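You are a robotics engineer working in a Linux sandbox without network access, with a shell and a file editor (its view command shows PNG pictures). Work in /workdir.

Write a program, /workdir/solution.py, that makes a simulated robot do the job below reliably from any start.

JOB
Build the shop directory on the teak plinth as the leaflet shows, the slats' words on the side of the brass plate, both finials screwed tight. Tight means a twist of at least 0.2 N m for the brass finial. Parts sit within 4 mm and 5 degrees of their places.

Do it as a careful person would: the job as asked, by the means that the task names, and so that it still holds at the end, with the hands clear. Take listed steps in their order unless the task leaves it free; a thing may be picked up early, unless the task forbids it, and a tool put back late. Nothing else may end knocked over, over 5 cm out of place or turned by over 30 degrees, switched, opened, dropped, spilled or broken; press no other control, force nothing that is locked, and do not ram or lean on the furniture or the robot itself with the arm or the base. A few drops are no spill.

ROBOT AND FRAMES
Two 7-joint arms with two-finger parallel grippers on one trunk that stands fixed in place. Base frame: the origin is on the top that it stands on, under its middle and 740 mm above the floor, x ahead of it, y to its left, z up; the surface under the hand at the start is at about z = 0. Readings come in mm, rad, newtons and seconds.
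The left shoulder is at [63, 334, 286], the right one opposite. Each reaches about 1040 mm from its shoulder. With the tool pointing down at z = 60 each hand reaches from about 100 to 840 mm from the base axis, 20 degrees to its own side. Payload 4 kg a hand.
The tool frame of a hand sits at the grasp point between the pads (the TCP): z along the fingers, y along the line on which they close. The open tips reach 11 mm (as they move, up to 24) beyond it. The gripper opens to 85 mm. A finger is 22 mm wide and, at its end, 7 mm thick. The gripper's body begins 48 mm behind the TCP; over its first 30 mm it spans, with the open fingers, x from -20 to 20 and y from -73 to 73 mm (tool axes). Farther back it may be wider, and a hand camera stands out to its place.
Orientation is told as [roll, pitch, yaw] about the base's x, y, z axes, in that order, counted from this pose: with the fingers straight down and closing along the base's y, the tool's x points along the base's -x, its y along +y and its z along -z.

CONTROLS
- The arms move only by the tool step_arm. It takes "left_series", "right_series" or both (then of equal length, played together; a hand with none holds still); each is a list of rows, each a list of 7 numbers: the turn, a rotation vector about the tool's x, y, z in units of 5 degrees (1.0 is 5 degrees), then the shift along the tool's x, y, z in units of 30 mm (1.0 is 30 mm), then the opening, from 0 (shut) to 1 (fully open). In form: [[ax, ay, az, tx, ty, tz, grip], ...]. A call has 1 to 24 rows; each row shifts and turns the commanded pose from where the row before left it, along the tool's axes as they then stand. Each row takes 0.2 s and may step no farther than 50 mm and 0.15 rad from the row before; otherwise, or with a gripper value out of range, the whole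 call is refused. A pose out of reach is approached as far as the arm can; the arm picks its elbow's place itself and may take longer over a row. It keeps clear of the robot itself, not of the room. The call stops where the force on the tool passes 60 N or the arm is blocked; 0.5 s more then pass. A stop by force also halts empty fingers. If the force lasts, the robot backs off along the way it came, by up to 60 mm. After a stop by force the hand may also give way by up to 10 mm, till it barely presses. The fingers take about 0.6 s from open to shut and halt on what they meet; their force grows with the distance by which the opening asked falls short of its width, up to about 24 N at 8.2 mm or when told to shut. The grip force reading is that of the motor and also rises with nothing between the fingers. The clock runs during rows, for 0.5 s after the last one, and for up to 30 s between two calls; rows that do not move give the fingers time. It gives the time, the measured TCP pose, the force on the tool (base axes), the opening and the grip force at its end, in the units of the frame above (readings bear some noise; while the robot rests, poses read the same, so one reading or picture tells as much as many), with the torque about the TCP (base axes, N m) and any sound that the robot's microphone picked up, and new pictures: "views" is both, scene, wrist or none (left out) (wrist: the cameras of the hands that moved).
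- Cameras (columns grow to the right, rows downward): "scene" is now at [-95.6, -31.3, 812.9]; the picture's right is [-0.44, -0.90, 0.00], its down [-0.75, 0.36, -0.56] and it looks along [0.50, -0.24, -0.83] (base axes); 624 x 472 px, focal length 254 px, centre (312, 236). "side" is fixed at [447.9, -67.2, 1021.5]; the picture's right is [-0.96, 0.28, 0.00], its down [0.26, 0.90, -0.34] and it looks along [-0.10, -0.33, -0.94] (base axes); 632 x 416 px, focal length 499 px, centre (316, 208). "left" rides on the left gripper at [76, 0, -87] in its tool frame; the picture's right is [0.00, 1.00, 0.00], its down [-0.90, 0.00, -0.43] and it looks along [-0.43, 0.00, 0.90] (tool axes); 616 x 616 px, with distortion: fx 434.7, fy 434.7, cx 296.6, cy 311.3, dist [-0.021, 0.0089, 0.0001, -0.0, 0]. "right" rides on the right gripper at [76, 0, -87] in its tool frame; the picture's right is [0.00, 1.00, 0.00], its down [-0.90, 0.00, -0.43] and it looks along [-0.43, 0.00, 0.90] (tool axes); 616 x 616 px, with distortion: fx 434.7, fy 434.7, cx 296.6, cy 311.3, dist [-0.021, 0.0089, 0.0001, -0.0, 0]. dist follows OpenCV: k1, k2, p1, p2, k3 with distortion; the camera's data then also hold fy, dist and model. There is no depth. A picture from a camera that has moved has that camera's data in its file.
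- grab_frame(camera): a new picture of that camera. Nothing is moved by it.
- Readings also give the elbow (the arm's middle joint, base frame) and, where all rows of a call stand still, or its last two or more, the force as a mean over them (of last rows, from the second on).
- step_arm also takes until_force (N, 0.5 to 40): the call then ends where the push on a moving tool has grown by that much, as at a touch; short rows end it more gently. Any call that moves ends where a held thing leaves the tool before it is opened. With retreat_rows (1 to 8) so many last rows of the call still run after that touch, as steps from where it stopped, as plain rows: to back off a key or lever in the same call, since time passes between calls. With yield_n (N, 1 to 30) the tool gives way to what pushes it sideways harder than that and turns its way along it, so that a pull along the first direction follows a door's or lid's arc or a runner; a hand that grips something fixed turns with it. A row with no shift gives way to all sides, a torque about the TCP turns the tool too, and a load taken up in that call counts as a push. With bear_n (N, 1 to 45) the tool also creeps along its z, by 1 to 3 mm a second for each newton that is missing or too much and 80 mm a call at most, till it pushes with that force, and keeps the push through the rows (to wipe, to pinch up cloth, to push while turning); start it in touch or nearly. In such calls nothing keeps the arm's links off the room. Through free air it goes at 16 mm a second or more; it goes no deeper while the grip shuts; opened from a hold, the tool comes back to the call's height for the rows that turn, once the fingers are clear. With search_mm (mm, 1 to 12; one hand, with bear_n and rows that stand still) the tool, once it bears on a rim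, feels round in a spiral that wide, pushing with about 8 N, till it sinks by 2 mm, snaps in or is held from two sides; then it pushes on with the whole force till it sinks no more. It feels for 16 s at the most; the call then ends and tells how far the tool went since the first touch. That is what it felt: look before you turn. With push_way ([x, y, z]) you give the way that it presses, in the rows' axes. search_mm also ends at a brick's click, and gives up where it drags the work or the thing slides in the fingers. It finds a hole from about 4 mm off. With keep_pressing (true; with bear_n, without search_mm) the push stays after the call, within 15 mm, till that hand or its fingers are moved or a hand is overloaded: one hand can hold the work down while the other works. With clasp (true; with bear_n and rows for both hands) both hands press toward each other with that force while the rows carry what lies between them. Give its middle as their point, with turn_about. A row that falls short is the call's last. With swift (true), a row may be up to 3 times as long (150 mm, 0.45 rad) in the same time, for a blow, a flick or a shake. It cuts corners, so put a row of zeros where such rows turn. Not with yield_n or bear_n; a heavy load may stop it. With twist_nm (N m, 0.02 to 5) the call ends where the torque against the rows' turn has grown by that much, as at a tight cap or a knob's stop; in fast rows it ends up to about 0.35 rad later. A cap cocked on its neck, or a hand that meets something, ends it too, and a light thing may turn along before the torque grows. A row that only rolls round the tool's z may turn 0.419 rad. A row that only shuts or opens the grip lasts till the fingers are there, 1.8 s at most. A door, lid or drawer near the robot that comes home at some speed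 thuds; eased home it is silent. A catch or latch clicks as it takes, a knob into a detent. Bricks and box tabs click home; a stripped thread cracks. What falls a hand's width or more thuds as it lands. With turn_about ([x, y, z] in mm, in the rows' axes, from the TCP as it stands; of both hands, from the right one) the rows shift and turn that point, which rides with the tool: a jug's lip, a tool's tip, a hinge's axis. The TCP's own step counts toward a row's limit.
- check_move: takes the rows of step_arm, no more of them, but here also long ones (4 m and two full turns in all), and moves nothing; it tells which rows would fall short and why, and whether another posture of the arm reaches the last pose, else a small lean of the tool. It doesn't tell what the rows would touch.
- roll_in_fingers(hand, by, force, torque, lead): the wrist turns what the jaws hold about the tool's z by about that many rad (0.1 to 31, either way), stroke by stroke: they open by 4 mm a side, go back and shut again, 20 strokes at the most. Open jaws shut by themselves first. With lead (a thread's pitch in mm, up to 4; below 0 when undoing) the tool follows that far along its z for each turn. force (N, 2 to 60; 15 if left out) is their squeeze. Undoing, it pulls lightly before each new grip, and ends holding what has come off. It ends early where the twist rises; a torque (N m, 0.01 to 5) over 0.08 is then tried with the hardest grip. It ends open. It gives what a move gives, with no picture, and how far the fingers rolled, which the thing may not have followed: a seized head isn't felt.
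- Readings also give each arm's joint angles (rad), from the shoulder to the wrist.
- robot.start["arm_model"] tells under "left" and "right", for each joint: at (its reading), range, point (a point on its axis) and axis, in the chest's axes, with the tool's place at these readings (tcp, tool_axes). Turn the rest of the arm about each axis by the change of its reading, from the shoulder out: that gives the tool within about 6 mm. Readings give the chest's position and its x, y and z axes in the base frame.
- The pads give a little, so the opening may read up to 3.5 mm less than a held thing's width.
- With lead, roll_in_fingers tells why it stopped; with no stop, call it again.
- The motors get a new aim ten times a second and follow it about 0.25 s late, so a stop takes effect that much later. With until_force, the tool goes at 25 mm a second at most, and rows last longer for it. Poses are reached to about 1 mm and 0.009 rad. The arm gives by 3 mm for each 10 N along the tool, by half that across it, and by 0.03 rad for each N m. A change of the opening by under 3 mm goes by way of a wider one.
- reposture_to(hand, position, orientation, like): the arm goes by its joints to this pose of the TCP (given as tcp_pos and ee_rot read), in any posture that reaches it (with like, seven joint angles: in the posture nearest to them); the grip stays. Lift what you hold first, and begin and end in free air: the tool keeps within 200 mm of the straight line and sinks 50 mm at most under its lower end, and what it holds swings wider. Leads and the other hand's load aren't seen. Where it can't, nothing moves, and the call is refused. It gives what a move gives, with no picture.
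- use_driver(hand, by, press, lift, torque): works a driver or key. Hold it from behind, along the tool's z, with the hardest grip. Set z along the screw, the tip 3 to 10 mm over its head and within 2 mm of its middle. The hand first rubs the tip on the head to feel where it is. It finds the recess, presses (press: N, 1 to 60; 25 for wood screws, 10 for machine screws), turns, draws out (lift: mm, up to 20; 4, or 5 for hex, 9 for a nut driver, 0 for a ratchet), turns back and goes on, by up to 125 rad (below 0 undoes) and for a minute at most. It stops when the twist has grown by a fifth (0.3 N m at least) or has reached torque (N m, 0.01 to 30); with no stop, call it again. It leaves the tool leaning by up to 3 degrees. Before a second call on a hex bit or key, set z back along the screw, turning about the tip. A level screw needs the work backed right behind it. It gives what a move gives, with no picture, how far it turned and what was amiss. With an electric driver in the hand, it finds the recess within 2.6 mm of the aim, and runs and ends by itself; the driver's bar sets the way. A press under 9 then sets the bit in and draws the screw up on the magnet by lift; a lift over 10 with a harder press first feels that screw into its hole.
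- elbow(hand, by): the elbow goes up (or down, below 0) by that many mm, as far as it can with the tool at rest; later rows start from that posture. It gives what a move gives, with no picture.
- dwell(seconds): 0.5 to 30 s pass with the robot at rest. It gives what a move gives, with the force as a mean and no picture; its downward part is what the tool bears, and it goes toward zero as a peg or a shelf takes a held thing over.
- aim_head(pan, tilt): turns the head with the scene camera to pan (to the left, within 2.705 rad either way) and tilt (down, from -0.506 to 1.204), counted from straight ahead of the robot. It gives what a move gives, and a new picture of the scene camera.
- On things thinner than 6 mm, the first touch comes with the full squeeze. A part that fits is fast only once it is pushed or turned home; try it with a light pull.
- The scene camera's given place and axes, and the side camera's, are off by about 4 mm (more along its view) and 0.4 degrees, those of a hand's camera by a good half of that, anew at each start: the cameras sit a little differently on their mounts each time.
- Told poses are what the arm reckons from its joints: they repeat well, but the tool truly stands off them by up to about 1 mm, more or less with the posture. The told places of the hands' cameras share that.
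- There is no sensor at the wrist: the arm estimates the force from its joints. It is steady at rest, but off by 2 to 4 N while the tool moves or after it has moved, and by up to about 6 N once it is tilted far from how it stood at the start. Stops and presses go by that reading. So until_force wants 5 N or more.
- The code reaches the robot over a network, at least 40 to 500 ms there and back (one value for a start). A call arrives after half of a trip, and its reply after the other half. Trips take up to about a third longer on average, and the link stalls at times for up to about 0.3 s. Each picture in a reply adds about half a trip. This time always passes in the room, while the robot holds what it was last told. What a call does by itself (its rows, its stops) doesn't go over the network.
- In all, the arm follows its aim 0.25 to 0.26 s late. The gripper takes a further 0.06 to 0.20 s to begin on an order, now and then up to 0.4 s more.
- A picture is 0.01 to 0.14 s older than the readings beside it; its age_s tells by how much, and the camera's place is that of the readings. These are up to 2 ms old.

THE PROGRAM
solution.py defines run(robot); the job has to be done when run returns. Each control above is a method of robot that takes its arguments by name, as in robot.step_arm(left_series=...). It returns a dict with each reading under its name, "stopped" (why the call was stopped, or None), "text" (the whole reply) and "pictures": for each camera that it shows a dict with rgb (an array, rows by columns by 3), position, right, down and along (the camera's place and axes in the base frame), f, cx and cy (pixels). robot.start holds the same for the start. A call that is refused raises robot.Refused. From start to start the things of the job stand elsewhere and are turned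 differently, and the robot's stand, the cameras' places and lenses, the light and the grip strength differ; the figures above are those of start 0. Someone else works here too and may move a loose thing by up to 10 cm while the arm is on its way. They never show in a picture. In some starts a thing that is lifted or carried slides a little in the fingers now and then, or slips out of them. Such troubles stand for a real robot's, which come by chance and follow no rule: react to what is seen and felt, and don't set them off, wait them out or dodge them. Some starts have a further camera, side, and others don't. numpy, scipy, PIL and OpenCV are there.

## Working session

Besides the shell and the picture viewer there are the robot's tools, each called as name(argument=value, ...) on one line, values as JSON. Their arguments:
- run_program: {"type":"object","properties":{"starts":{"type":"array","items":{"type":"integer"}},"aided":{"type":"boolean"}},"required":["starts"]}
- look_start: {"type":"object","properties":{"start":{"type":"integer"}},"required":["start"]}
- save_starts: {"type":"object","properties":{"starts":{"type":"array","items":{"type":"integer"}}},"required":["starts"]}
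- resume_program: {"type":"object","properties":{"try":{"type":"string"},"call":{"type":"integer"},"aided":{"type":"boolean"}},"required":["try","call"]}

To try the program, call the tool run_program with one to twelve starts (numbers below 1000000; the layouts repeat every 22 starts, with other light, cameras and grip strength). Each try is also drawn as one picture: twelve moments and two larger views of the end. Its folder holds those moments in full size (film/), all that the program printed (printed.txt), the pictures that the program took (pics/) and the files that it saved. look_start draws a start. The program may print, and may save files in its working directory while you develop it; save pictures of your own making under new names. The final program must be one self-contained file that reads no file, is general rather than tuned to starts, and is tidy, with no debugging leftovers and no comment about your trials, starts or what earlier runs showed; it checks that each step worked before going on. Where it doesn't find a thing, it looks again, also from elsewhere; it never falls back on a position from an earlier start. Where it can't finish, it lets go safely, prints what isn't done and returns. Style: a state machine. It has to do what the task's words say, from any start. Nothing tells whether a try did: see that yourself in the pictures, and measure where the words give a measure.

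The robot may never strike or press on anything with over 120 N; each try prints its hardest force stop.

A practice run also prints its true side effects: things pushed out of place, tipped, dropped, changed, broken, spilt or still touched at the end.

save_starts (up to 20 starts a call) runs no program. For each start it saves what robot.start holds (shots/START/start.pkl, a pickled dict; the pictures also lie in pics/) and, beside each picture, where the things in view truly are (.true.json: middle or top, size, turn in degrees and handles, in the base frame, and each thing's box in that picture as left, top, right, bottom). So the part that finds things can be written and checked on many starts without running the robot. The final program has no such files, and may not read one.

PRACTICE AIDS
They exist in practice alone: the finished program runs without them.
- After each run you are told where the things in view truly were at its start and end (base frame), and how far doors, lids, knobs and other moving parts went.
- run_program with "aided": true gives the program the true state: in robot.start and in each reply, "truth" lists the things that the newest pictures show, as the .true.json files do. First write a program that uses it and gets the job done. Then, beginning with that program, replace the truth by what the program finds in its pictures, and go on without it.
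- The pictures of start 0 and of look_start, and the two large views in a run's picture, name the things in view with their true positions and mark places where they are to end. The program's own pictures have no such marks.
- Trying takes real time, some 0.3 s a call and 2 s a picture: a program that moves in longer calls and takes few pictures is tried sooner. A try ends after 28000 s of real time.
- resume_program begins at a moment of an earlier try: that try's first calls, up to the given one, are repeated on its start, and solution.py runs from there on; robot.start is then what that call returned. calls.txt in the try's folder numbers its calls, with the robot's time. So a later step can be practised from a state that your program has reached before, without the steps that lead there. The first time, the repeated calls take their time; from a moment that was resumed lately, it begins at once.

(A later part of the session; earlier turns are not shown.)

```bash
cd /workdir && ls && wc -l src/*.py && cat build.sh
```

```text
__pycache__
base.py
build.sh
calib_fit.py
cases.py
dbg.py
dev.py
e1.py
e2.py
e3.py
e4.py
e5.py
ed.py
ex.py
ex_lib.py
ex_railfin.py
ex_slats.py
exlib.py
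explore1.py
leafchk.py
lg.sh
mkres.py
mont.py
old
pics
quiet.py
runs
shots
solution.py
src
start0
summ.py
t1.py
t10.py
t11.py
t12.py
t13.py
t14.py
t15.py
t16.py
t17.py
t18.py
t19.py
t2.py
t20.py
t21.py
t22.py
t23.py
t24.py
t25.py
t26.py
t27.py
t28.py
t29.py
t3.py
t30.py
t31.py
t32.py
t33.py
t34.py
t4.py
t5.py
t6.py
t7.py
t8.py
t9.py
tmp
viz.py
   145 src/a_geom.py
   226 src/b_view.py
    81 src/c_hand.py
   122 src/d_find.py
   475 src/e_parts.py
   112 src/f_room.py
   267 src/g_arm.py
   438 src/h_work.py
   302 src/i_job.py
  2168 total
# usage: build.sh [extra files...]
cat src/*.py dbg.py "$@" > solution.py; python -m py_compile solution.py
```

```bash
cd /workdir && cat src/a_geom.py src/b_view.py src/c_hand.py
```

```text
import contextlib
import copy
import enum
import functools
import itertools
import math

import cv2
import numpy as np
from scipy.ndimage import maximum_filter1d
from scipy.spatial.distance import cdist
from scipy.spatial.transform import Rotation

# ---------------------------------------------------------------- geometry

UP = np.array([0.0, 0.0, 1.0])
TOOL_DOWN = np.diag([-1.0, 1.0, -1.0])


def vec(*values):
    return np.array(values, float)


def norm(v):
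    return float(np.linalg.norm(v))


def unit(v):
    return np.asarray(v, float) / norm(v)


def wrap(angle, period=2 * math.pi):
    return (angle + period / 2) % period - period / 2


def heading(v):
    return math.atan2(v[1], v[0])


def direction(yaw):
    return vec(math.cos(yaw), math.sin(yaw), 0)


def at_height(point, z):
    return vec(point[0], point[1], z)


def angle_between(a, b):
    return math.acos(max(-1.0, min(1.0, float(np.dot(a, b)) / (norm(a) * norm(b)))))


def hexagons(spacing, rings):
    """The origin and rings of evenly spaced level points around it, the nearest first."""
    steps = [(a, b) for a, b in itertools.product(range(-rings, rings + 1), repeat=2) if abs(a + b) <= rings]
    points = [spacing * (a * direction(0) + b * direction(math.pi / 3)) for a, b in steps]
    return sorted(points, key=lambda point: (round(norm(point), 3), heading(point)))


def turn(rotvec):
    return cv2.Rodrigues(np.array(rotvec, float))[0]


def turn_onto(a, b):
    """The smallest turn that lays the direction a along b."""
    axis = np.cross(a, b)
    if norm(axis) < 1e-6:
        axis = np.cross(a, np.roll(a, 1) * [1, 2, 3])
    return turn(unit(axis) * angle_between(a, b))


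def rotvec_of(matrix):
    return Rotation.from_matrix(matrix).as_rotvec()


class Pose:
    """A rigid frame: origin p in mm and axes R as columns."""

    def __init__(self, p=(0, 0, 0), R=None):
        self.p = np.array(p, float)
        self.R = np.eye(3) if R is None else np.array(R, float)

    @staticmethod
    def upright(p, yaw):
        return Pose(p, turn(UP * yaw))

    def __matmul__(self, other):
        if isinstance(other, Pose):
            return Pose(self.p + self.R @ other.p, self.R @ other.R)
        return np.asarray(other, float) @ self.R.T + self.p

    def inverse(self):
        return Pose(-self.R.T @ self.p, self.R.T)

    def shifted(self, by):
        return Pose(self.p + by, self.R)

    def nudged(self, step):
        """Moved by a shift (mm) and a rotation vector, both along its own axes."""
        return self @ Pose(step[:3], turn(step[3:]))

    def turned(self, rotvec, about):
        """Turned by a rotation vector about a point, both in the parent frame."""
        R = turn(rotvec)
        return Pose(about + R @ (self.p - about), R @ self.R)

    def toward(self, other, share):
        return Pose(self.p + share * (other.p - self.p), turn(share * rotvec_of(other.R @ self.R.T)) @ self.R)

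    def backed(self, by):
        """Drawn back along its own z."""
        return self.shifted(-by * self.R[:, 2])

    def angle_to(self, other):
        return math.acos(max(-1.0, min(1.0, (np.sum(self.R * other.R) - 1) / 2)))

    @property
    def top(self):
        """The one of its six axis directions that points most nearly up."""
        axis = np.abs(self.R[2]).argmax()
        return np.eye(3)[axis] * np.sign(self.R[2, axis])

    @property
    def tilt(self):
        return angle_between(self.R @ self.top, UP)

    def levelled(self):
        return Pose(self.p, turn_onto(self.R @ self.top, UP) @ self.R)

    @property
    def yaw(self):
        return heading(self.R[:, 0])

    @property
    def lean(self):
        """For a tool: how far its fingers point from straight down."""
        return angle_between(self.R[:, 2], -UP)


def tool_down(p, side, lean=0.0):
    """A tool pose with the fingers down and the camera toward the heading side.

    A positive lean swings the wrist away from the camera, which then looks more steeply down.
    """
    return Pose(p, turn(UP * (side + math.pi)) @ TOOL_DOWN @ turn([0, lean, 0]))


# ---------------------------------------------------------------- pictures

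CAMERA_TILT = math.asin(0.4304)
CAMERA_MOUNT = Pose([76, 0, -87], np.array([
    [0, 1, 0],
    [-math.cos(CAMERA_TILT), 0, -math.sin(CAMERA_TILT)],
    [-math.sin(CAMERA_TILT), 0, math.cos(CAMERA_TILT)]]).T)

TABLE_HUE = vec(0.31, -0.32)


def above(value, edge, blur=0.03):
    return np.clip((value - edge) / (2 * blur) + 0.5, 0, 1)


def hue_and_level(rgb):
    """The logarithms of red and blue against green, and of green itself."""
    level = np.log(cv2.GaussianBlur(rgb, (0, 0), 0.9) + 4)
    return level[..., [0, 2]] - level[..., 1:2], level[..., 1]


def commonest_hue(hues, guess, reach):
    bins = np.arange(-reach, reach + 0.005, 0.01)
    counts = cv2.GaussianBlur(np.histogram2d(*(hues - guess).T, (bins, bins))[0], (0, 0), 1.5)
    if counts.sum() <= 0.08 * len(hues):
        return guess
    return guess + bins[list(np.unravel_index(counts.argmax(), counts.shape))] + 0.005


def colour_maps(rgb, free, table_hue):
    """How much each pixel looks like each colour, from 0 to 1. The table serves as the grey card."""
    hue, level = hue_and_level(rgb)
    hue = hue - commonest_hue(hue[free > 0], table_hue, 0.04)
    bare = 1 - above(np.linalg.norm(hue, axis=2), 0.06, 0.015)
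    light = level - np.median(level[bare * free >= min(0.5, (bare * free).max())])
    red, blue = hue[..., 0] + TABLE_HUE[0], hue[..., 1] + TABLE_HUE[1]
    grey = 1 - above(np.hypot(red - 0.02, blue), 0.15)
    maps = {
        "bare": bare,
        "grey": grey,
        "white": grey * above(light, 0.1, 0.2),
        "black": grey * (1 - above(light, 0.35, 0.1)),
        "red": above(red, 0.36) * above(blue, -0.2),
        "yellow": above(-blue, 0.45) * (1 - above(red, 0.3)),
        "green": above(-red, 0.1) * (1 - above(blue, 0.0)),
        "blue": above(blue, 0.13) * (1 - above(red, 0.05)),
        "brass": above(-blue - 0.6 * red, 0.38, 0.05) * above(red, 0.05),
        "teak": np.maximum(above(blue, -0.27) * above(-blue, 0.04) * above(red, 0.16) * (1 - above(red, 0.38)),
                           above(red, 0.42) * above(-blue, 0.25) * above(-light, 0.4, 0.1)),
        "pine": above(-hue[..., 0], 0.04, 0.015) * above(hue[..., 0], -0.14) * (1 - above(abs(hue[..., 1]), 0.12)),
        "light": light,
    }
    return {name: np.asarray(image, np.float32) for name, image in maps.items()}


class View:
    """A picture with its camera. A hand camera's view also knows the tool's pose."""

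    def __init__(self, picture, mount=None, opening=None, table_hue=TABLE_HUE):
        self.table_hue = table_hue
        self.rgb = np.asarray(picture["rgb"], np.float32)[..., :3]
        axes = np.array([picture["right"], picture["down"], picture["along"]], float).T
        self.camera = Pose(picture["position"], turn(rotvec_of(axes)))
        self.focal = vec(picture["f"], picture.get("fy", picture["f"]))
        self.centre = vec(picture["cx"], picture["cy"])
        self.dist = np.array(picture.get("dist", np.zeros(5)), float)
        self.tone = cv2.GaussianBlur(np.log(self.rgb + 20), (0, 0), 0.6)
        self.free = np.ones(self.rgb.shape[:2], np.float32)
        if mount is not None:
            self.tool = self.camera @ CAMERA_MOUNT.inverse()
            self.camera = self.tool @ mount
            if opening is not None:
                for corners in finger_hulls(opening):
                    self.hide(self.tool @ corners)

    def maps(self):
        return colour_maps(self.rgb, self.free, self.table_hue)

    def from_tool(self):
        """The same view with the tool's frame in place of the room's."""
        view = copy.copy(self)
        view.camera = self.tool.inverse() @ self.camera
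        return view

    def project(self, points):
        local = (np.asarray(points, float) - self.camera.p) @ self.camera.R
        xy = local[..., :2] / np.maximum(local[..., 2:], 1e-3)
        r2 = np.minimum((xy ** 2).sum(-1, keepdims=True), 4.0)
        return self.centre + self.focal * xy * (1 + self.dist[0] * r2 + self.dist[1] * r2 ** 2)

    def ray(self, pixel):
        bent = (np.asarray(pixel, float) - self.centre) / self.focal
        xy = bent
        for _ in range(3):
            r2 = xy @ xy
            xy = bent / (1 + self.dist[0] * r2 + self.dist[1] * r2 ** 2)
        return unit(self.camera.R @ [xy[0], xy[1], 1])

    def on_level(self, pixel, z):
        ray = self.ray(pixel)
        return self.camera.p + ray * (z - self.camera.p[2]) / ray[2]

    def hide(self, corners):
        """Leaves out of all measurements what a convex body covers."""
        pixels = np.clip(self.project(corners), -5000, 5000).astype(np.int32)
        cv2.fillConvexPoly(self.free, cv2.convexHull(pixels), 0.0)

    def sample(self, image, pixels):
        pixels = np.clip(pixels, -5000, 5000).astype(np.float32)
        grid = pixels.reshape(-1, pixels.shape[-2], 2)
        values = cv2.remap(image, grid[..., 0], grid[..., 1], cv2.INTER_LINEAR)
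        return values.reshape(pixels.shape[:-1] + image.shape[2:])

    def read(self, colour, points):
        """A colour map's values at points in the room, and which of these are in sight."""
        pixels = self.project(points)
        return self.sample(self.maps[colour], pixels), self.sample(self.free, pixels) > 0.99


class Edges:
    """Straight edges of a part, cut into pieces of a few points each."""

    POINTS = 6

    def __init__(self, segments, piece=8.0, dark=0):
        """Each segment is (start, end), followed by the normals of the faces that may show it.

        With dark = 1 the picture is known to get darker along the last normal, with -1 lighter.
        """
        points, along, faces = [], [], []
        for start, end, *normals in segments:
            start, end = np.array(start, float), np.array(end, float)
            count = max(1, round(norm(end - start) / piece))
            share = (np.arange(count * self.POINTS) + 0.5) / (count * self.POINTS)
            points.append((start + share[:, None] * (end - start)).reshape(count, self.POINTS, 3))
            along += [unit(end - start)] * count
            faces += [[normals[0], normals[-1]] if normals else np.zeros((2, 3))] * count
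        self.points = np.concatenate(points)
        self.along = np.array(along)
        self.faces = np.array(faces, float)
        self.darker = dark * self.faces[:, 1]

    def __add__(self, other):
        both = copy.copy(self)
        for name in ("points", "along", "faces", "darker"):
            setattr(both, name, np.concatenate([getattr(self, name), getattr(other, name)]))
        return both

    def facing(self, eye):
        sight = eye - self.points.mean(1)
        sight /= np.linalg.norm(sight, axis=1, keepdims=True)
        return (np.einsum("nkj,nj->nk", self.faces, sight).max(1) > 0.03) | ~self.faces.any((1, 2))


def edge_profiles(view, edges, pose, reach):
    """For each piece in sight: its index, its normal in the picture and the contrast along that."""
    points = pose @ edges.points
    pixels = view.project(points)
    along, darker = (view.project(points.mean(1) + 0.1 * way @ pose.R.T) - view.project(points.mean(1))
                     for way in (edges.along, edges.darker))
    normal = along[:, ::-1] * [1, -1] / (np.linalg.norm(along, axis=1, keepdims=True) + 1e-9)
    shown = (view.sample(view.free, pixels).min(1) > 0.99) & edges.facing(pose.inverse() @ view.camera.p)
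    index = np.flatnonzero(shown)
    offsets = np.arange(-2 * round(reach) - 4, 2 * round(reach) + 5) / 2
    if not len(index):
        return index, normal[index], offsets[2:-2], np.zeros((0, len(offsets) - 4))
    probes = pixels[index, :, None] + normal[index, None, None] * offsets[:, None]
    profile = view.sample(view.tone, probes).mean(1)
    usable = view.sample(view.free, probes).min(1) > 0.99
    step = profile[:, 4:] - profile[:, :-4]
    right_way = np.sign((darker * normal).sum(1))[index, None] * step.sum(2) <= 0
    contrast = np.linalg.norm(step, axis=2) * (usable[:, 4:] & usable[:, :-4] & right_way)
    return index, normal[index], offsets[2:-2], contrast


def edge_score(views, edges, pose, reach=1):
    """How well the pictures bear out the edges at a pose, from 0 to 1."""
    contrast = np.concatenate([edge_profiles(view, edges, pose, reach)[3].max(1, initial=0) for view in views])
    return float(np.tanh(contrast / 0.25).sum() / max(len(contrast), 4))


def fit_edges(views, edges, pose, sigma, reaches=(6, 4, 2, 2), faint=0.04):
    """Pulls a pose onto the edges in the pictures.

    sigma tells how far each of the six freedoms (along the part's axes) may go; 0 locks it.
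    Returns the pose and the share of the pieces in sight that lie on an edge.
    """
    sigma = np.array(sigma, float)
    loose = np.flatnonzero(sigma)
    basis = np.eye(6)[:, loose] * sigma[loose]
    state = np.zeros(len(loose))
    middles = edges.points.mean(1)
    share = 0.0
    for reach in reaches:
        current = pose.nudged(basis @ state)
        slopes, gaps, weights = [], [], []
        for view in views:
            index, normal, offsets, contrast = edge_profiles(view, edges, current, reach)
            if not len(index):
                continue
            inner = contrast[:, 1:-1]
            peaks = (inner >= contrast[:, :-2]) & (inner >= contrast[:, 2:])
            appeal = np.sqrt(inner) * peaks * np.exp(-0.5 * (offsets[1:-1] / reach) ** 2)
            best = appeal.argmax(1) + 1
            before, top, after = (contrast[np.arange(len(index)), best + k] for k in (-1, 0, 1))
            found = (appeal.max(1) > 0) & (top > faint)
            gaps.append(offsets[best] + 0.25 * (after - before) / (2 * top - before - after + 1e-6) * found)
            weights.append(found * np.tanh(top / (4 * faint)))
            here = view.project(current @ middles[index])
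            slopes.append(np.stack([
                ((view.project(pose.nudged(basis @ (state + 0.01 * e)) @ middles[index]) - here)
                 * normal).sum(1) / 0.01 for e in np.eye(len(loose))], 1))
        if not gaps:
            return pose, 0.0
        slopes, gaps, weights = np.concatenate(slopes), np.concatenate(gaps), np.concatenate(weights)
        step = np.zeros(len(loose))
        for scale in np.geomspace(reach, max(0.5, reach / 6), 8):
            trust = weights / (1 + ((gaps - slopes @ step) / scale) ** 2) ** 2 / 0.5 ** 2
            step = np.linalg.solve(slopes.T @ (slopes * trust[:, None]) + np.eye(len(loose)),
                                   slopes.T @ (trust * gaps) - state)
        state += step
        share = float(((np.abs(gaps - slopes @ step) < 1.0) & (weights > 0)).mean())
    return pose.nudged(basis @ state), share


# ---------------------------------------------------------------- the gripper as its camera sees it

FULL_OPENING = 85.2


def box(xs, ys, zs):
    return np.array(list(itertools.product(xs, ys, zs)), float)


def tip_reach(opening):
    """How far the fingertips stand beyond the TCP."""
    return float(np.interp(opening, [0, 22, 45, 65, FULL_OPENING], [24, 23.8, 21.8, 17.8, 10.6]))


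def finger_hulls(opening):
    """Convex bodies, in the tool frame, that cover the gripper with a small margin."""
    tip, gap = tip_reach(opening), opening / 2
    hulls = [box([-22, 22], [-40, 40], [-48, -80])]
    for side in (-1, 1):
        hulls.append(box([-12, 12], [side * (gap - 0.8), side * (gap + 8)], [tip + 0.5, tip - 40]))
        hulls.append(box([-9, 9], [side * (gap + 6), side * (gap + 15)], [tip - 4, tip - 45]))
        hulls.append(np.vstack([box([-20, 20], [side * (gap + 1), side * (gap + 30)], [tip - 38]),
                                box([-20, 20], [side * 3, side * 75], [-75])]))
    return hulls


def pad_edges():
    """The edges of the fully open pads, in the tool frame."""
    segments = []
    for side in (-1, 1):
        face, rubber, back = (side * (FULL_OPENING / 2 + depth) for depth in (0, 1.37, 6.48))
        segments += [((7, face, 10.64), (-7, face, 10.64)),
                     ((-11, face, 4), (-11, face, -19)),
                     ((11, back, 3), (11, back, -25)),
                     ((11, rubber, 6), (11, rubber, -25)),
                     ((8.43, rubber, 10.64), (8.43, back - side * 0.5, 10.64)),
                     ((11, rubber + side * 0.6, -26.9), (11, back - side * 0.5, -26.9))]
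    return Edges(segments, 4)


def find_mount(picture):
    """The camera's true place on its hand, from a picture of the open pads, or None."""
    view, pads = View(picture, CAMERA_MOUNT), pad_edges()
    shifts = itertools.product(np.arange(-7.5, 8, 1.5), np.arange(-6, 6.5, 1.0), np.arange(-10, 11, 2.0))
    guesses = sorted((view.tool.nudged(vec(*shift, 0, 0, 0)) for shift in shifts),
                     key=lambda tool: -edge_score([view], pads, tool, 1.5))
    fits = [fit_edges([view], pads, tool, [3, 3, 3, 0.004, 0.004, 0.004], (5, 3, 2, 2, 2))
            for tool in guesses[:8]]
    tool, share = max(fits, key=lambda fit: fit[1])
    return tool.inverse() @ view.camera if share > 0.85 else None


def find_table_hue(pictures, mount):
    """The hue of the table in front of the trunk, as this camera renders it."""
    spots = box(np.arange(120, 450, 6), np.arange(-480, 0, 6), [0])
    hues = []
    for picture in pictures:
        view = View(picture, mount, FULL_OPENING)
        pixels = view.project(spots)
        hues.append(view.sample(hue_and_level(view.rgb)[0], pixels)[view.sample(view.free, pixels) > 0.99])
    return commonest_hue(np.concatenate(hues), TABLE_HUE, 0.6)


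@functools.lru_cache(maxsize=None)
def hand_points(opening):
    """Points on the hand and wrist, in the tool frame, for judging clearances."""
    tip, gap = tip_reach(opening), opening / 2
    points = []
    for side in (-1, 1):
        points += [box([-9, 0, 9], [side * gap, side * (gap + 7)], [tip]),
                   box([-11, 0, 11], [side * gap, side * (gap + 7)], [tip - 5, tip - 14]),
                   box([-11, 11], [side * gap, side * (gap + 15)], [tip - 24, tip - 36]),
                   box([-20, 0, 20], [side * (gap + 10), side * (gap + 28)], [tip - 48]),
                   box([-20, 0, 20], [side * 12, side * 38, side * max(63, gap + 31)], [-48, -75])]
    points += [box([-51, -35], [-20, 0, 20], [-82, -118]),
               box([62, 80, 98], [-22, 0, 22], [-82, -113]),
               box([87], [-45, 0, 45], [-135, -162])]
    points += [[vec(0, 0, -height) + 46 * direction(k * math.pi / 4) for k in range(8)]
               for height in range(115, 370, 50)]
    return np.vstack(points)
```

```bash
cd /workdir && cat src/f_room.py src/g_arm.py
```

```text
# ---------------------------------------------------------------- the map of the table

MAP_CORNER, MAP_SIZE = vec(-450, -1150), vec(1500, 1700)
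COARSE, FINE = 10.0, 2.5
UNSEEN, WALL = 290.0, 2000.0
FEET = [vec(0, 0, 0), vec(60, 330, 0), vec(60, -330, 0)]


def cells(points, cell):
    """The row and the column of the map's cell under each point."""
    index = np.clip(((points[..., :2] - MAP_CORNER) / cell).astype(int), 0, (MAP_SIZE / cell - 1).astype(int))
    return index[..., 1], index[..., 0]


def footprint(points, cell):
    """Which cells of the map lie under the convex hull of the points."""
    mask = np.zeros((MAP_SIZE / cell).astype(int)[::-1], np.uint8)
    return cv2.fillConvexPoly(mask, cv2.convexHull(np.stack(cells(points, cell)[::-1], 1).astype(np.int32)), 1) > 0


def grown(image, margin, cell):
    side = 2 * round(margin / cell) + 1
    return cv2.dilate(image.astype(np.float32), cv2.getStructuringElement(cv2.MORPH_ELLIPSE, (side, side)))


class Relief:
    """The height of what stands at each place."""

    def __init__(self, heights):
        self.layers = {0: heights}

    def at(self, points, margin=0):
        if margin not in self.layers:
            self.layers[margin] = grown(self.layers[0], margin, FINE)
        return self.layers[margin][cells(points, FINE)]

    def gap(self, points, margin):
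        """How far the points stay above all that is within a margin of them."""
        return float((points[:, 2] - self.at(points, margin)).min())

    def hand_gap(self, tool, opening):
        """The same for a hand at work, whose fingers may come closer to things than the rest of it."""
        points = hand_points(round(opening))
        fingers, points = points[:, 2] > -30, tool @ points
        return min(self.gap(points[fingers], 2.5), self.gap(points[~fingers], 12.5) - 5)

    def in_sight(self, point, eye):
        return self.gap(point + np.linspace(0.15, 1, 40)[:, None] * (eye - point), 5) > 0


class Room:
    """The known things, and a bound on the height of all else, from wherever the bare table showed."""

    def __init__(self, things):
        self.things = things
        xs, ys = (np.arange(COARSE / 2, size, COARSE) + corner for size, corner in zip(MAP_SIZE, MAP_CORNER))
        self.grid = np.stack(np.meshgrid(xs, ys, [0]), -1)[:, :, 0]
        self.bound = np.full(self.grid.shape[:2], UNSEEN, np.float32)
        self.feet = np.min([np.linalg.norm(self.grid - foot, axis=2) for foot in FEET], 0) < 75
        self.claims = {}
        self.table = self.air = np.ones_like(self.feet)

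    def absorb(self, view):
        bare = (cv2.blur(view.maps["bare"] * view.free, (7, 7)) > 0.75).astype(np.float32)
        for z in np.arange(0, UNSEEN, 12):
            seen = view.sample(bare, view.project(self.grid + UP * z)) > 0.5
            self.bound[seen] = np.minimum(self.bound[seen], z)

    def outline_table(self):
        """Takes the table to end where its bare top does, and a wall to rise there, except by the right arm."""
        bare = cv2.morphologyEx((self.bound == 0).astype(np.uint8), cv2.MORPH_OPEN, np.ones((3, 3), np.uint8))
        _, labels = cv2.connectedComponents(grown(bare, 30, COARSE).astype(np.uint8))
        top = np.vstack([self.grid[(labels == np.bincount(labels[bare > 0]).argmax()) & (bare > 0)], FEET])
        self.table = footprint(top, COARSE)
        self.air = footprint(np.vstack([top, FEET[1] + circle(80, 0), FEET[2] + circle(490, 0, count=24)]), COARSE)

    def explain(self, thing):
        """Lets the thing's own shape stand for whatever hid the table around it."""
        self.claims[thing.name] = grown(footprint(thing.pose @ thing.bulk, COARSE), 30, COARSE) > 0

    def vacate(self, thing):
        """Notes that the thing has been taken from its place."""
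        self.bound[self.claims.pop(thing.name, [])] = 0

    def relief(self, without=()):
        hidden = self.table & ~np.any([grown(self.feet, 60, COARSE) > 0, *self.claims.values()], 0)
        coarse = np.where(self.air, self.bound * hidden, WALL).astype(np.float32)
        heights = cv2.resize(coarse, None, fx=COARSE / FINE, fy=COARSE / FINE, interpolation=cv2.INTER_NEAREST)
        for thing in self.things:
            if thing.pose is not None and thing not in without:
                points = thing.pose @ thing.bulk
                under = footprint(points, FINE)
                heights[under] = np.maximum(heights[under], points[:, 2].max())
        return Relief(heights)

    def could_rest(self, relief, places, floor):
        """Where a thing could have its middle when its underside is at that height."""
        open_top = self.table & ~self.feet & (grown(self.bound == 0, 70, COARSE) > 0)
        return open_top[cells(places, COARSE)] & (relief.at(places, 5) >= floor - 3)

    def taken(self, thing, pose):
        """Whether another thing of the same colour is known to be there."""
        return any(other is not thing and other.pose is not None and other.colour == thing.colour
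                   and other.contains(pose.p) for other in self.things)

    def open_spots(self, relief):
        """Places on the free table, each with its distance from the nearest thing or edge."""
        free = self.table & ~self.feet & (relief.at(self.grid, 5) == 0)
        space = cv2.distanceTransform(free.astype(np.uint8), cv2.DIST_L2, 5)[::3, ::3] * COARSE
        return list(zip(self.grid[::3, ::3][space >= 30], space[space >= 30]))


# ---------------------------------------------------------------- the arms

UPPER_ARM, FOREARM, TOOL_LENGTH = 420.8, 314.4, 309.5
CRUISE_GAP, LINK_RADIUS = 28.0, 48.0
AHEAD = {"left": -1.0, "right": -0.5}
TRUNK = np.vstack([np.linspace(FEET[0], (-140, 0, 760), 26),
                   *(np.linspace(foot, foot + UP * 300, 11) for foot in FEET[1:])])


class Trouble(Exception):
    """A step did not go as it should."""


def waypoints(poses, stride, twist):
    """The poses of the rows that lead through the given ones, easing in and out and slowing at corners."""
    marks, knots = [0.0], [poses[0]]
    for before, here, after in zip(poses, poses[1:], [*poses[2:], poses[-1]]):
        come, go = here.p - before.p, after.p - here.p
        corner = angle_between(come, go) if min(norm(come), norm(go)) > 0.5 else 0.0
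        marks.append(marks[-1] + max(norm(come) / stride, before.angle_to(here) / twist) + 1e-6)
        marks.append(marks[-1] + corner * (corner > 0.5) + 1e-6)
        knots += [here, here]
    count = math.ceil(marks[-1])
    speeds = np.ones(count) if count < 3 else vec(0.33, 0.67, *np.ones(count - 2), 0.67, 0.33)
    places = np.interp(np.cumsum(speeds) / speeds.sum() * marks[-1], marks, range(len(marks)))
    return [knots[int(place)].toward(knots[math.ceil(place)], place % 1) for place in places]


class Arm:
    """One arm: where it is, where it was last told to be (aim), and what it holds."""

    def __init__(self, robot, side):
        self.robot, self.side = robot, side
        self.shoulder = np.array(robot.start["arm_model"][side]["point"][1]) + robot.start["chest position"]
        self.neighbours = TRUNK
        self.mount = self.table_hue = None
        self.grip = 1.0
        self.load = self.held = self.held_opening = None
        self.read(robot.start)
        self.aim = self.pose

    def read(self, reply):
        def value(name):
            return np.array(reply[f"{self.side}_{name}"], float)

        self.pose = Pose(value("tcp_pos"), Rotation.from_euler("xyz", value("ee_rot")).as_matrix() @ TOOL_DOWN)
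        self.opening, self.joints, self.elbow = float(value("grip_width")), value("joint angles"), value("elbow")
        if self.load:
            self.load.pose = self.pose @ self.held
            if self.opening < 0.4 * self.held_opening or "left the tool" in (reply["stopped"] or ""):
                lost, self.load, self.aim = self.load, None, self.pose
                lost.pose = Pose(at_height(lost.pose.p, 15), lost.pose.R)
                raise Trouble(f"the {lost.name} slipped out of the fingers")
        return reply["stopped"]

    # Its shape

    def wrist(self, pose):
        return pose.backed(TOOL_LENGTH).p

    def high_elbow(self, pose):
        """Where the elbow is at a pose when it stands straight over the line from shoulder to wrist."""
        line = self.wrist(pose) - self.shoulder
        along = min(UPPER_ARM, (line @ line + UPPER_ARM ** 2 - FOREARM ** 2) / (2 * norm(line)))
        over = unit(UP * (line @ line) - line * line[2])
        return self.shoulder + along * unit(line) + math.sqrt(UPPER_ARM ** 2 - along ** 2) * over

    def forearm(self, pose):
        return np.linspace(self.high_elbow(pose), self.wrist(pose), 9)

    def bearing(self, pose):
        return AHEAD[self.side] + wrap(heading(self.wrist(pose) - self.shoulder) - AHEAD[self.side])

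    def roll(self, pose):
        """The wrist's roll at a pose: 0 with the camera turned away from the shoulder."""
        return wrap(heading(pose.R[:, 1]) + math.pi / 2 - self.bearing(pose))

    def reaches(self, pose, spare=0.0):
        """Whether the joints allow a pose with the elbow up; spare (0 to 1) asks for some room to spare."""
        line = self.wrist(pose) - self.shoulder
        return (250 + 15 * spare < norm(line) < 731 - 20 * spare and norm(line[:2]) > 90
                and angle_between(self.wrist(pose) - self.high_elbow(pose), pose.R[:, 2]) < 2.0
                and abs(self.roll(pose)) < 2.85 - 0.25 * spare)

    def leeway(self, pose):
        """How far the hand and the forearm stay from the rest of the robot."""
        return min(cdist(pose @ hand_points(85), self.neighbours).min(),
                   cdist(self.forearm(pose), self.neighbours).min() - LINK_RADIUS) - LINK_RADIUS

    def posture(self, pose, near):
        """The joint angles for a pose with the elbow high, and the wrist flipped the way that is nearer."""
        elbow, bearing = self.high_elbow(pose), self.bearing(pose)
        upper, lower = (math.atan2(link @ direction(bearing), link[2])
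                        for link in (elbow - self.shoulder, self.wrist(pose) - elbow))
        forearm = turn(UP * bearing) @ turn([0, lower, 0])
        a, b, c = Rotation.from_matrix(forearm.T @ pose.R @ HALF_TURN).as_euler("ZYZ")
        signs = np.resize([1 if self.side == "left" else -1, 1], 7)
        return min((wrap(signs * [-bearing, upper, 0, lower - upper, *wrist])
                    for wrist in ((a, b, c), (a + math.pi, -b, c + math.pi))), key=lambda q: norm(q - near))

    def reposture(self, pose, like):
        """Goes to a pose by the joints, if the robot sees a way."""
        with contextlib.suppress(self.robot.Refused):
            stopped = self.read(self.robot.reposture_to(
                hand=self.side, position=pose.p.tolist(), like=like.tolist(),
                orientation=Rotation.from_matrix(pose.R @ TOOL_DOWN).as_euler("xyz").tolist()))
            self.aim = self.pose if stopped else pose

    def straighten(self, clear):
        """Brings the elbow back over the arm, from where it wanders; with the hand clear, the shoulder's twist too."""
        if norm(self.elbow - self.high_elbow(self.pose)) > 75:
            with contextlib.suppress(self.robot.Refused):
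                self.read(self.robot.elbow(hand=self.side, by=400))
        drift = self.posture(self.pose, self.joints) - self.joints
        if clear and abs(drift[2]) > 0.25:
            self.reposture(self.aim, self.joints + drift * min(1, 0.6 / abs(drift).max()))

    # Its ways

    def swing(self, start, goal, count, bulge=0.0, rise=0.0):
        """Poses on a way round the shoulder, with the hand turning the way that its last joint allows."""
        sweep = self.bearing(goal) - self.bearing(start)
        yaw = sweep + self.roll(goal) - self.roll(start)
        rest = rotvec_of(turn(-UP * yaw) @ goal.R @ start.R.T)
        first, last = (norm((self.wrist(pose) - self.shoulder)[:2]) for pose in (start, goal))
        poses = []
        for t in np.linspace(0, 1, count):
            arch = math.sin(math.pi * t)
            wrist = ((1 - t) * first + t * last + arch * bulge) * direction(self.bearing(start) + t * sweep)
            tool = Pose(self.shoulder + wrist, turn(UP * yaw * t) @ turn(t * rest) @ start.R).backed(-TOOL_LENGTH)
            poses.append(Pose(at_height(tool.p, (1 - t) * start.p[2] + t * goal.p[2] + arch * rise), tool.R))
        return poses

    def routes(self, goal, relief):
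        """Ways to the goal that rise once, just enough to clear all things; the least cramped come first."""
        points, routes = hand_points(round(self.opening)), []
        if self.load:
            points = np.vstack([points, self.held @ self.load.bulk])
        for bulge, rise in ((0, 0), (70, 0), (0, 90), (70, 90), (-70, 0)):
            poses = self.swing(self.aim, goal, 41, bulge, rise)
            lifts = maximum_filter1d([max(0.0, CRUISE_GAP - relief.gap(pose @ points, 17.5)) for pose in poses], 3)
            needs = lifts + [pose.p[2] for pose in poses]
            levels = np.minimum(np.maximum.accumulate(needs), np.maximum.accumulate(needs[::-1])[::-1])
            poses = [Pose(at_height(pose.p, z), pose.R) for pose, z in zip(poses, levels)]
            if levels.max() < 600:
                cramped = sum(not self.reaches(pose) or self.leeway(pose) < 30 for pose in poses[2::4])
                routes.append((cramped, [*poses, goal]))
        return [route for _, route in sorted(routes, key=lambda entry: entry[0])]

    def rows(self, poses):
        steps = [a.inverse() @ b for a, b in zip([self.aim, *poses], poses)]
        return [[*map(float, rotvec_of(step.R) / math.radians(5)), *map(float, step.p / 30), self.grip]
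                for step in steps]

    def allows(self, poses):
        """Whether the arm can go through the poses, by its own judgement."""
        try:
            reply = self.robot.check_move(**{f"{self.side}_series": self.rows(poses)})
        except self.robot.Refused:
            return False
        return "would fall short" not in reply["text"]

    def allows_tour(self, *stations):
        """The same for swings from station to station, each a list of poses that it goes straight through."""
        poses = [self.aim]
        for station in stations:
            poses += self.swing(poses[-1], station[0], 5)[1:] + station[1:]
        return self.allows(poses[1:])

    # Its moves

    def follow(self, poses, settle=0, **options):
        """Goes through the poses, rests for settle rows, and returns why it was stopped, or None."""
        rows = self.rows(poses) + [[0.0] * 6 + [self.grip]] * settle
        for first in range(0, len(rows), 24):
            stopped = self.read(self.robot.step_arm(**{f"{self.side}_series": rows[first:first + 24]}, **options))
            if stopped:
                self.aim = self.pose
                return stopped
        self.aim = poses[-1] if poses else self.aim
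        return None

    def push(self, goal, force=None, stride=4.0):
        """A slow straight move that may end in touch with something. Returns how far it fell short along the way."""
        start = self.aim
        self.follow(waypoints([start, goal], stride, 0.03), 1, **({"until_force": force} if force else {}))
        return float((goal.p - self.pose.p) @ unit(goal.p - start.p))

    def glide(self, poses, **options):
        """Goes through the poses in free air and checks that it got there."""
        stopped = self.follow(poses, 1, **options)
        miss = self.aim.inverse() @ self.pose
        self.aim = self.aim.toward(self.pose, 1.0 if norm(miss.p) > 1.5 else 0.3)
        if stopped or norm(miss.p) > 12 or miss.angle_to(Pose()) > 0.1:
            raise Trouble(f"the {self.side} arm did not get where it should ({stopped or 'it fell short'})")

    def move(self, *poses, stride=25.0, **options):
        self.glide(waypoints([self.aim, *poses], stride, 0.12), **options)

    def cruise(self, route):
        """Follows a route, a call at a time, for as long as the arm allows it. Returns whether it got to the end."""
        poses = waypoints([self.aim, *route], 30 if self.load else 40, 0.12)
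        legs = [poses[first:first + 23] for first in range(0, len(poses), 23)]
        if len(legs) > 1 and not self.allows([*route[:-1:4], route[-1]]):
            return False
        for leg in legs:
            if not self.allows(leg):
                return False
            self.glide(leg)
        return True

    def steer(self, goal, point):
        """A move that is corrected until a point in the tool's frame stands over where it should."""
        self.move(goal, stride=8)
        for _ in range(2):
            miss = at_height(goal @ point - self.pose @ point, 0)
            if norm(miss) > 0.3:
                self.move(self.aim.shifted(miss))

    def rise_to(self, z, stride=8.0):
        self.move(Pose(at_height(self.aim.p, z), self.aim.R), stride=stride)

    # Its hand and its camera

    def set_opening(self, width):
        grip = float(np.clip(width / FULL_OPENING, 0, 1))
        if grip != self.grip or abs(width - self.opening) > 3:
            self.grip = grip
            self.follow([], 1)

    def close_on(self, part, grasp):
        """Shuts the fingers and checks that they hold something as wide as the part."""
        self.set_opening(0)
        if not max(1.5, part.width(grasp) - 4.5) < self.opening < part.width(grasp) + 3:
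            self.set_opening(self.opening + 14)
            raise Trouble(f"the fingers did not get hold of the {part.name}")
        off = (part.pose @ grasp).inverse() @ self.pose.p
        self.load, self.held, self.held_opening = part, (grasp @ Pose(off * [1, 0, 1])).inverse(), self.opening

    def let_go(self, spare=14.0):
        self.load = None
        self.set_opening(self.opening + spare)

    def roll_screw(self, torque, lead):
        """Screws on what is between the fingers for some turns. Returns why it ended early, or None."""
        stopped = self.read(self.robot.roll_in_fingers(hand=self.side, by=31, force=15, torque=torque, lead=lead))
        self.aim, self.grip = self.pose, self.opening / FULL_OPENING
        return stopped

    def carrying(self, pose):
        """The tool's pose that brings the load to a pose."""
        return pose @ self.held.inverse()

    def picture(self):
        return self.robot.grab_frame(camera=self.side)["pictures"][self.side]

    def calibrate(self, pictures):
        """Learns the camera's place and colours from pictures taken over the table with the hand open."""
        self.mount = next(filter(None, map(find_mount, pictures)), None)
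        if self.mount is None:
            raise Trouble(f"the {self.side} camera does not show its fingers clearly")
        self.table_hue = find_table_hue(pictures, self.mount)

    def look(self, picture=None):
        return View(picture or self.picture(), self.mount, self.opening, self.table_hue)
```

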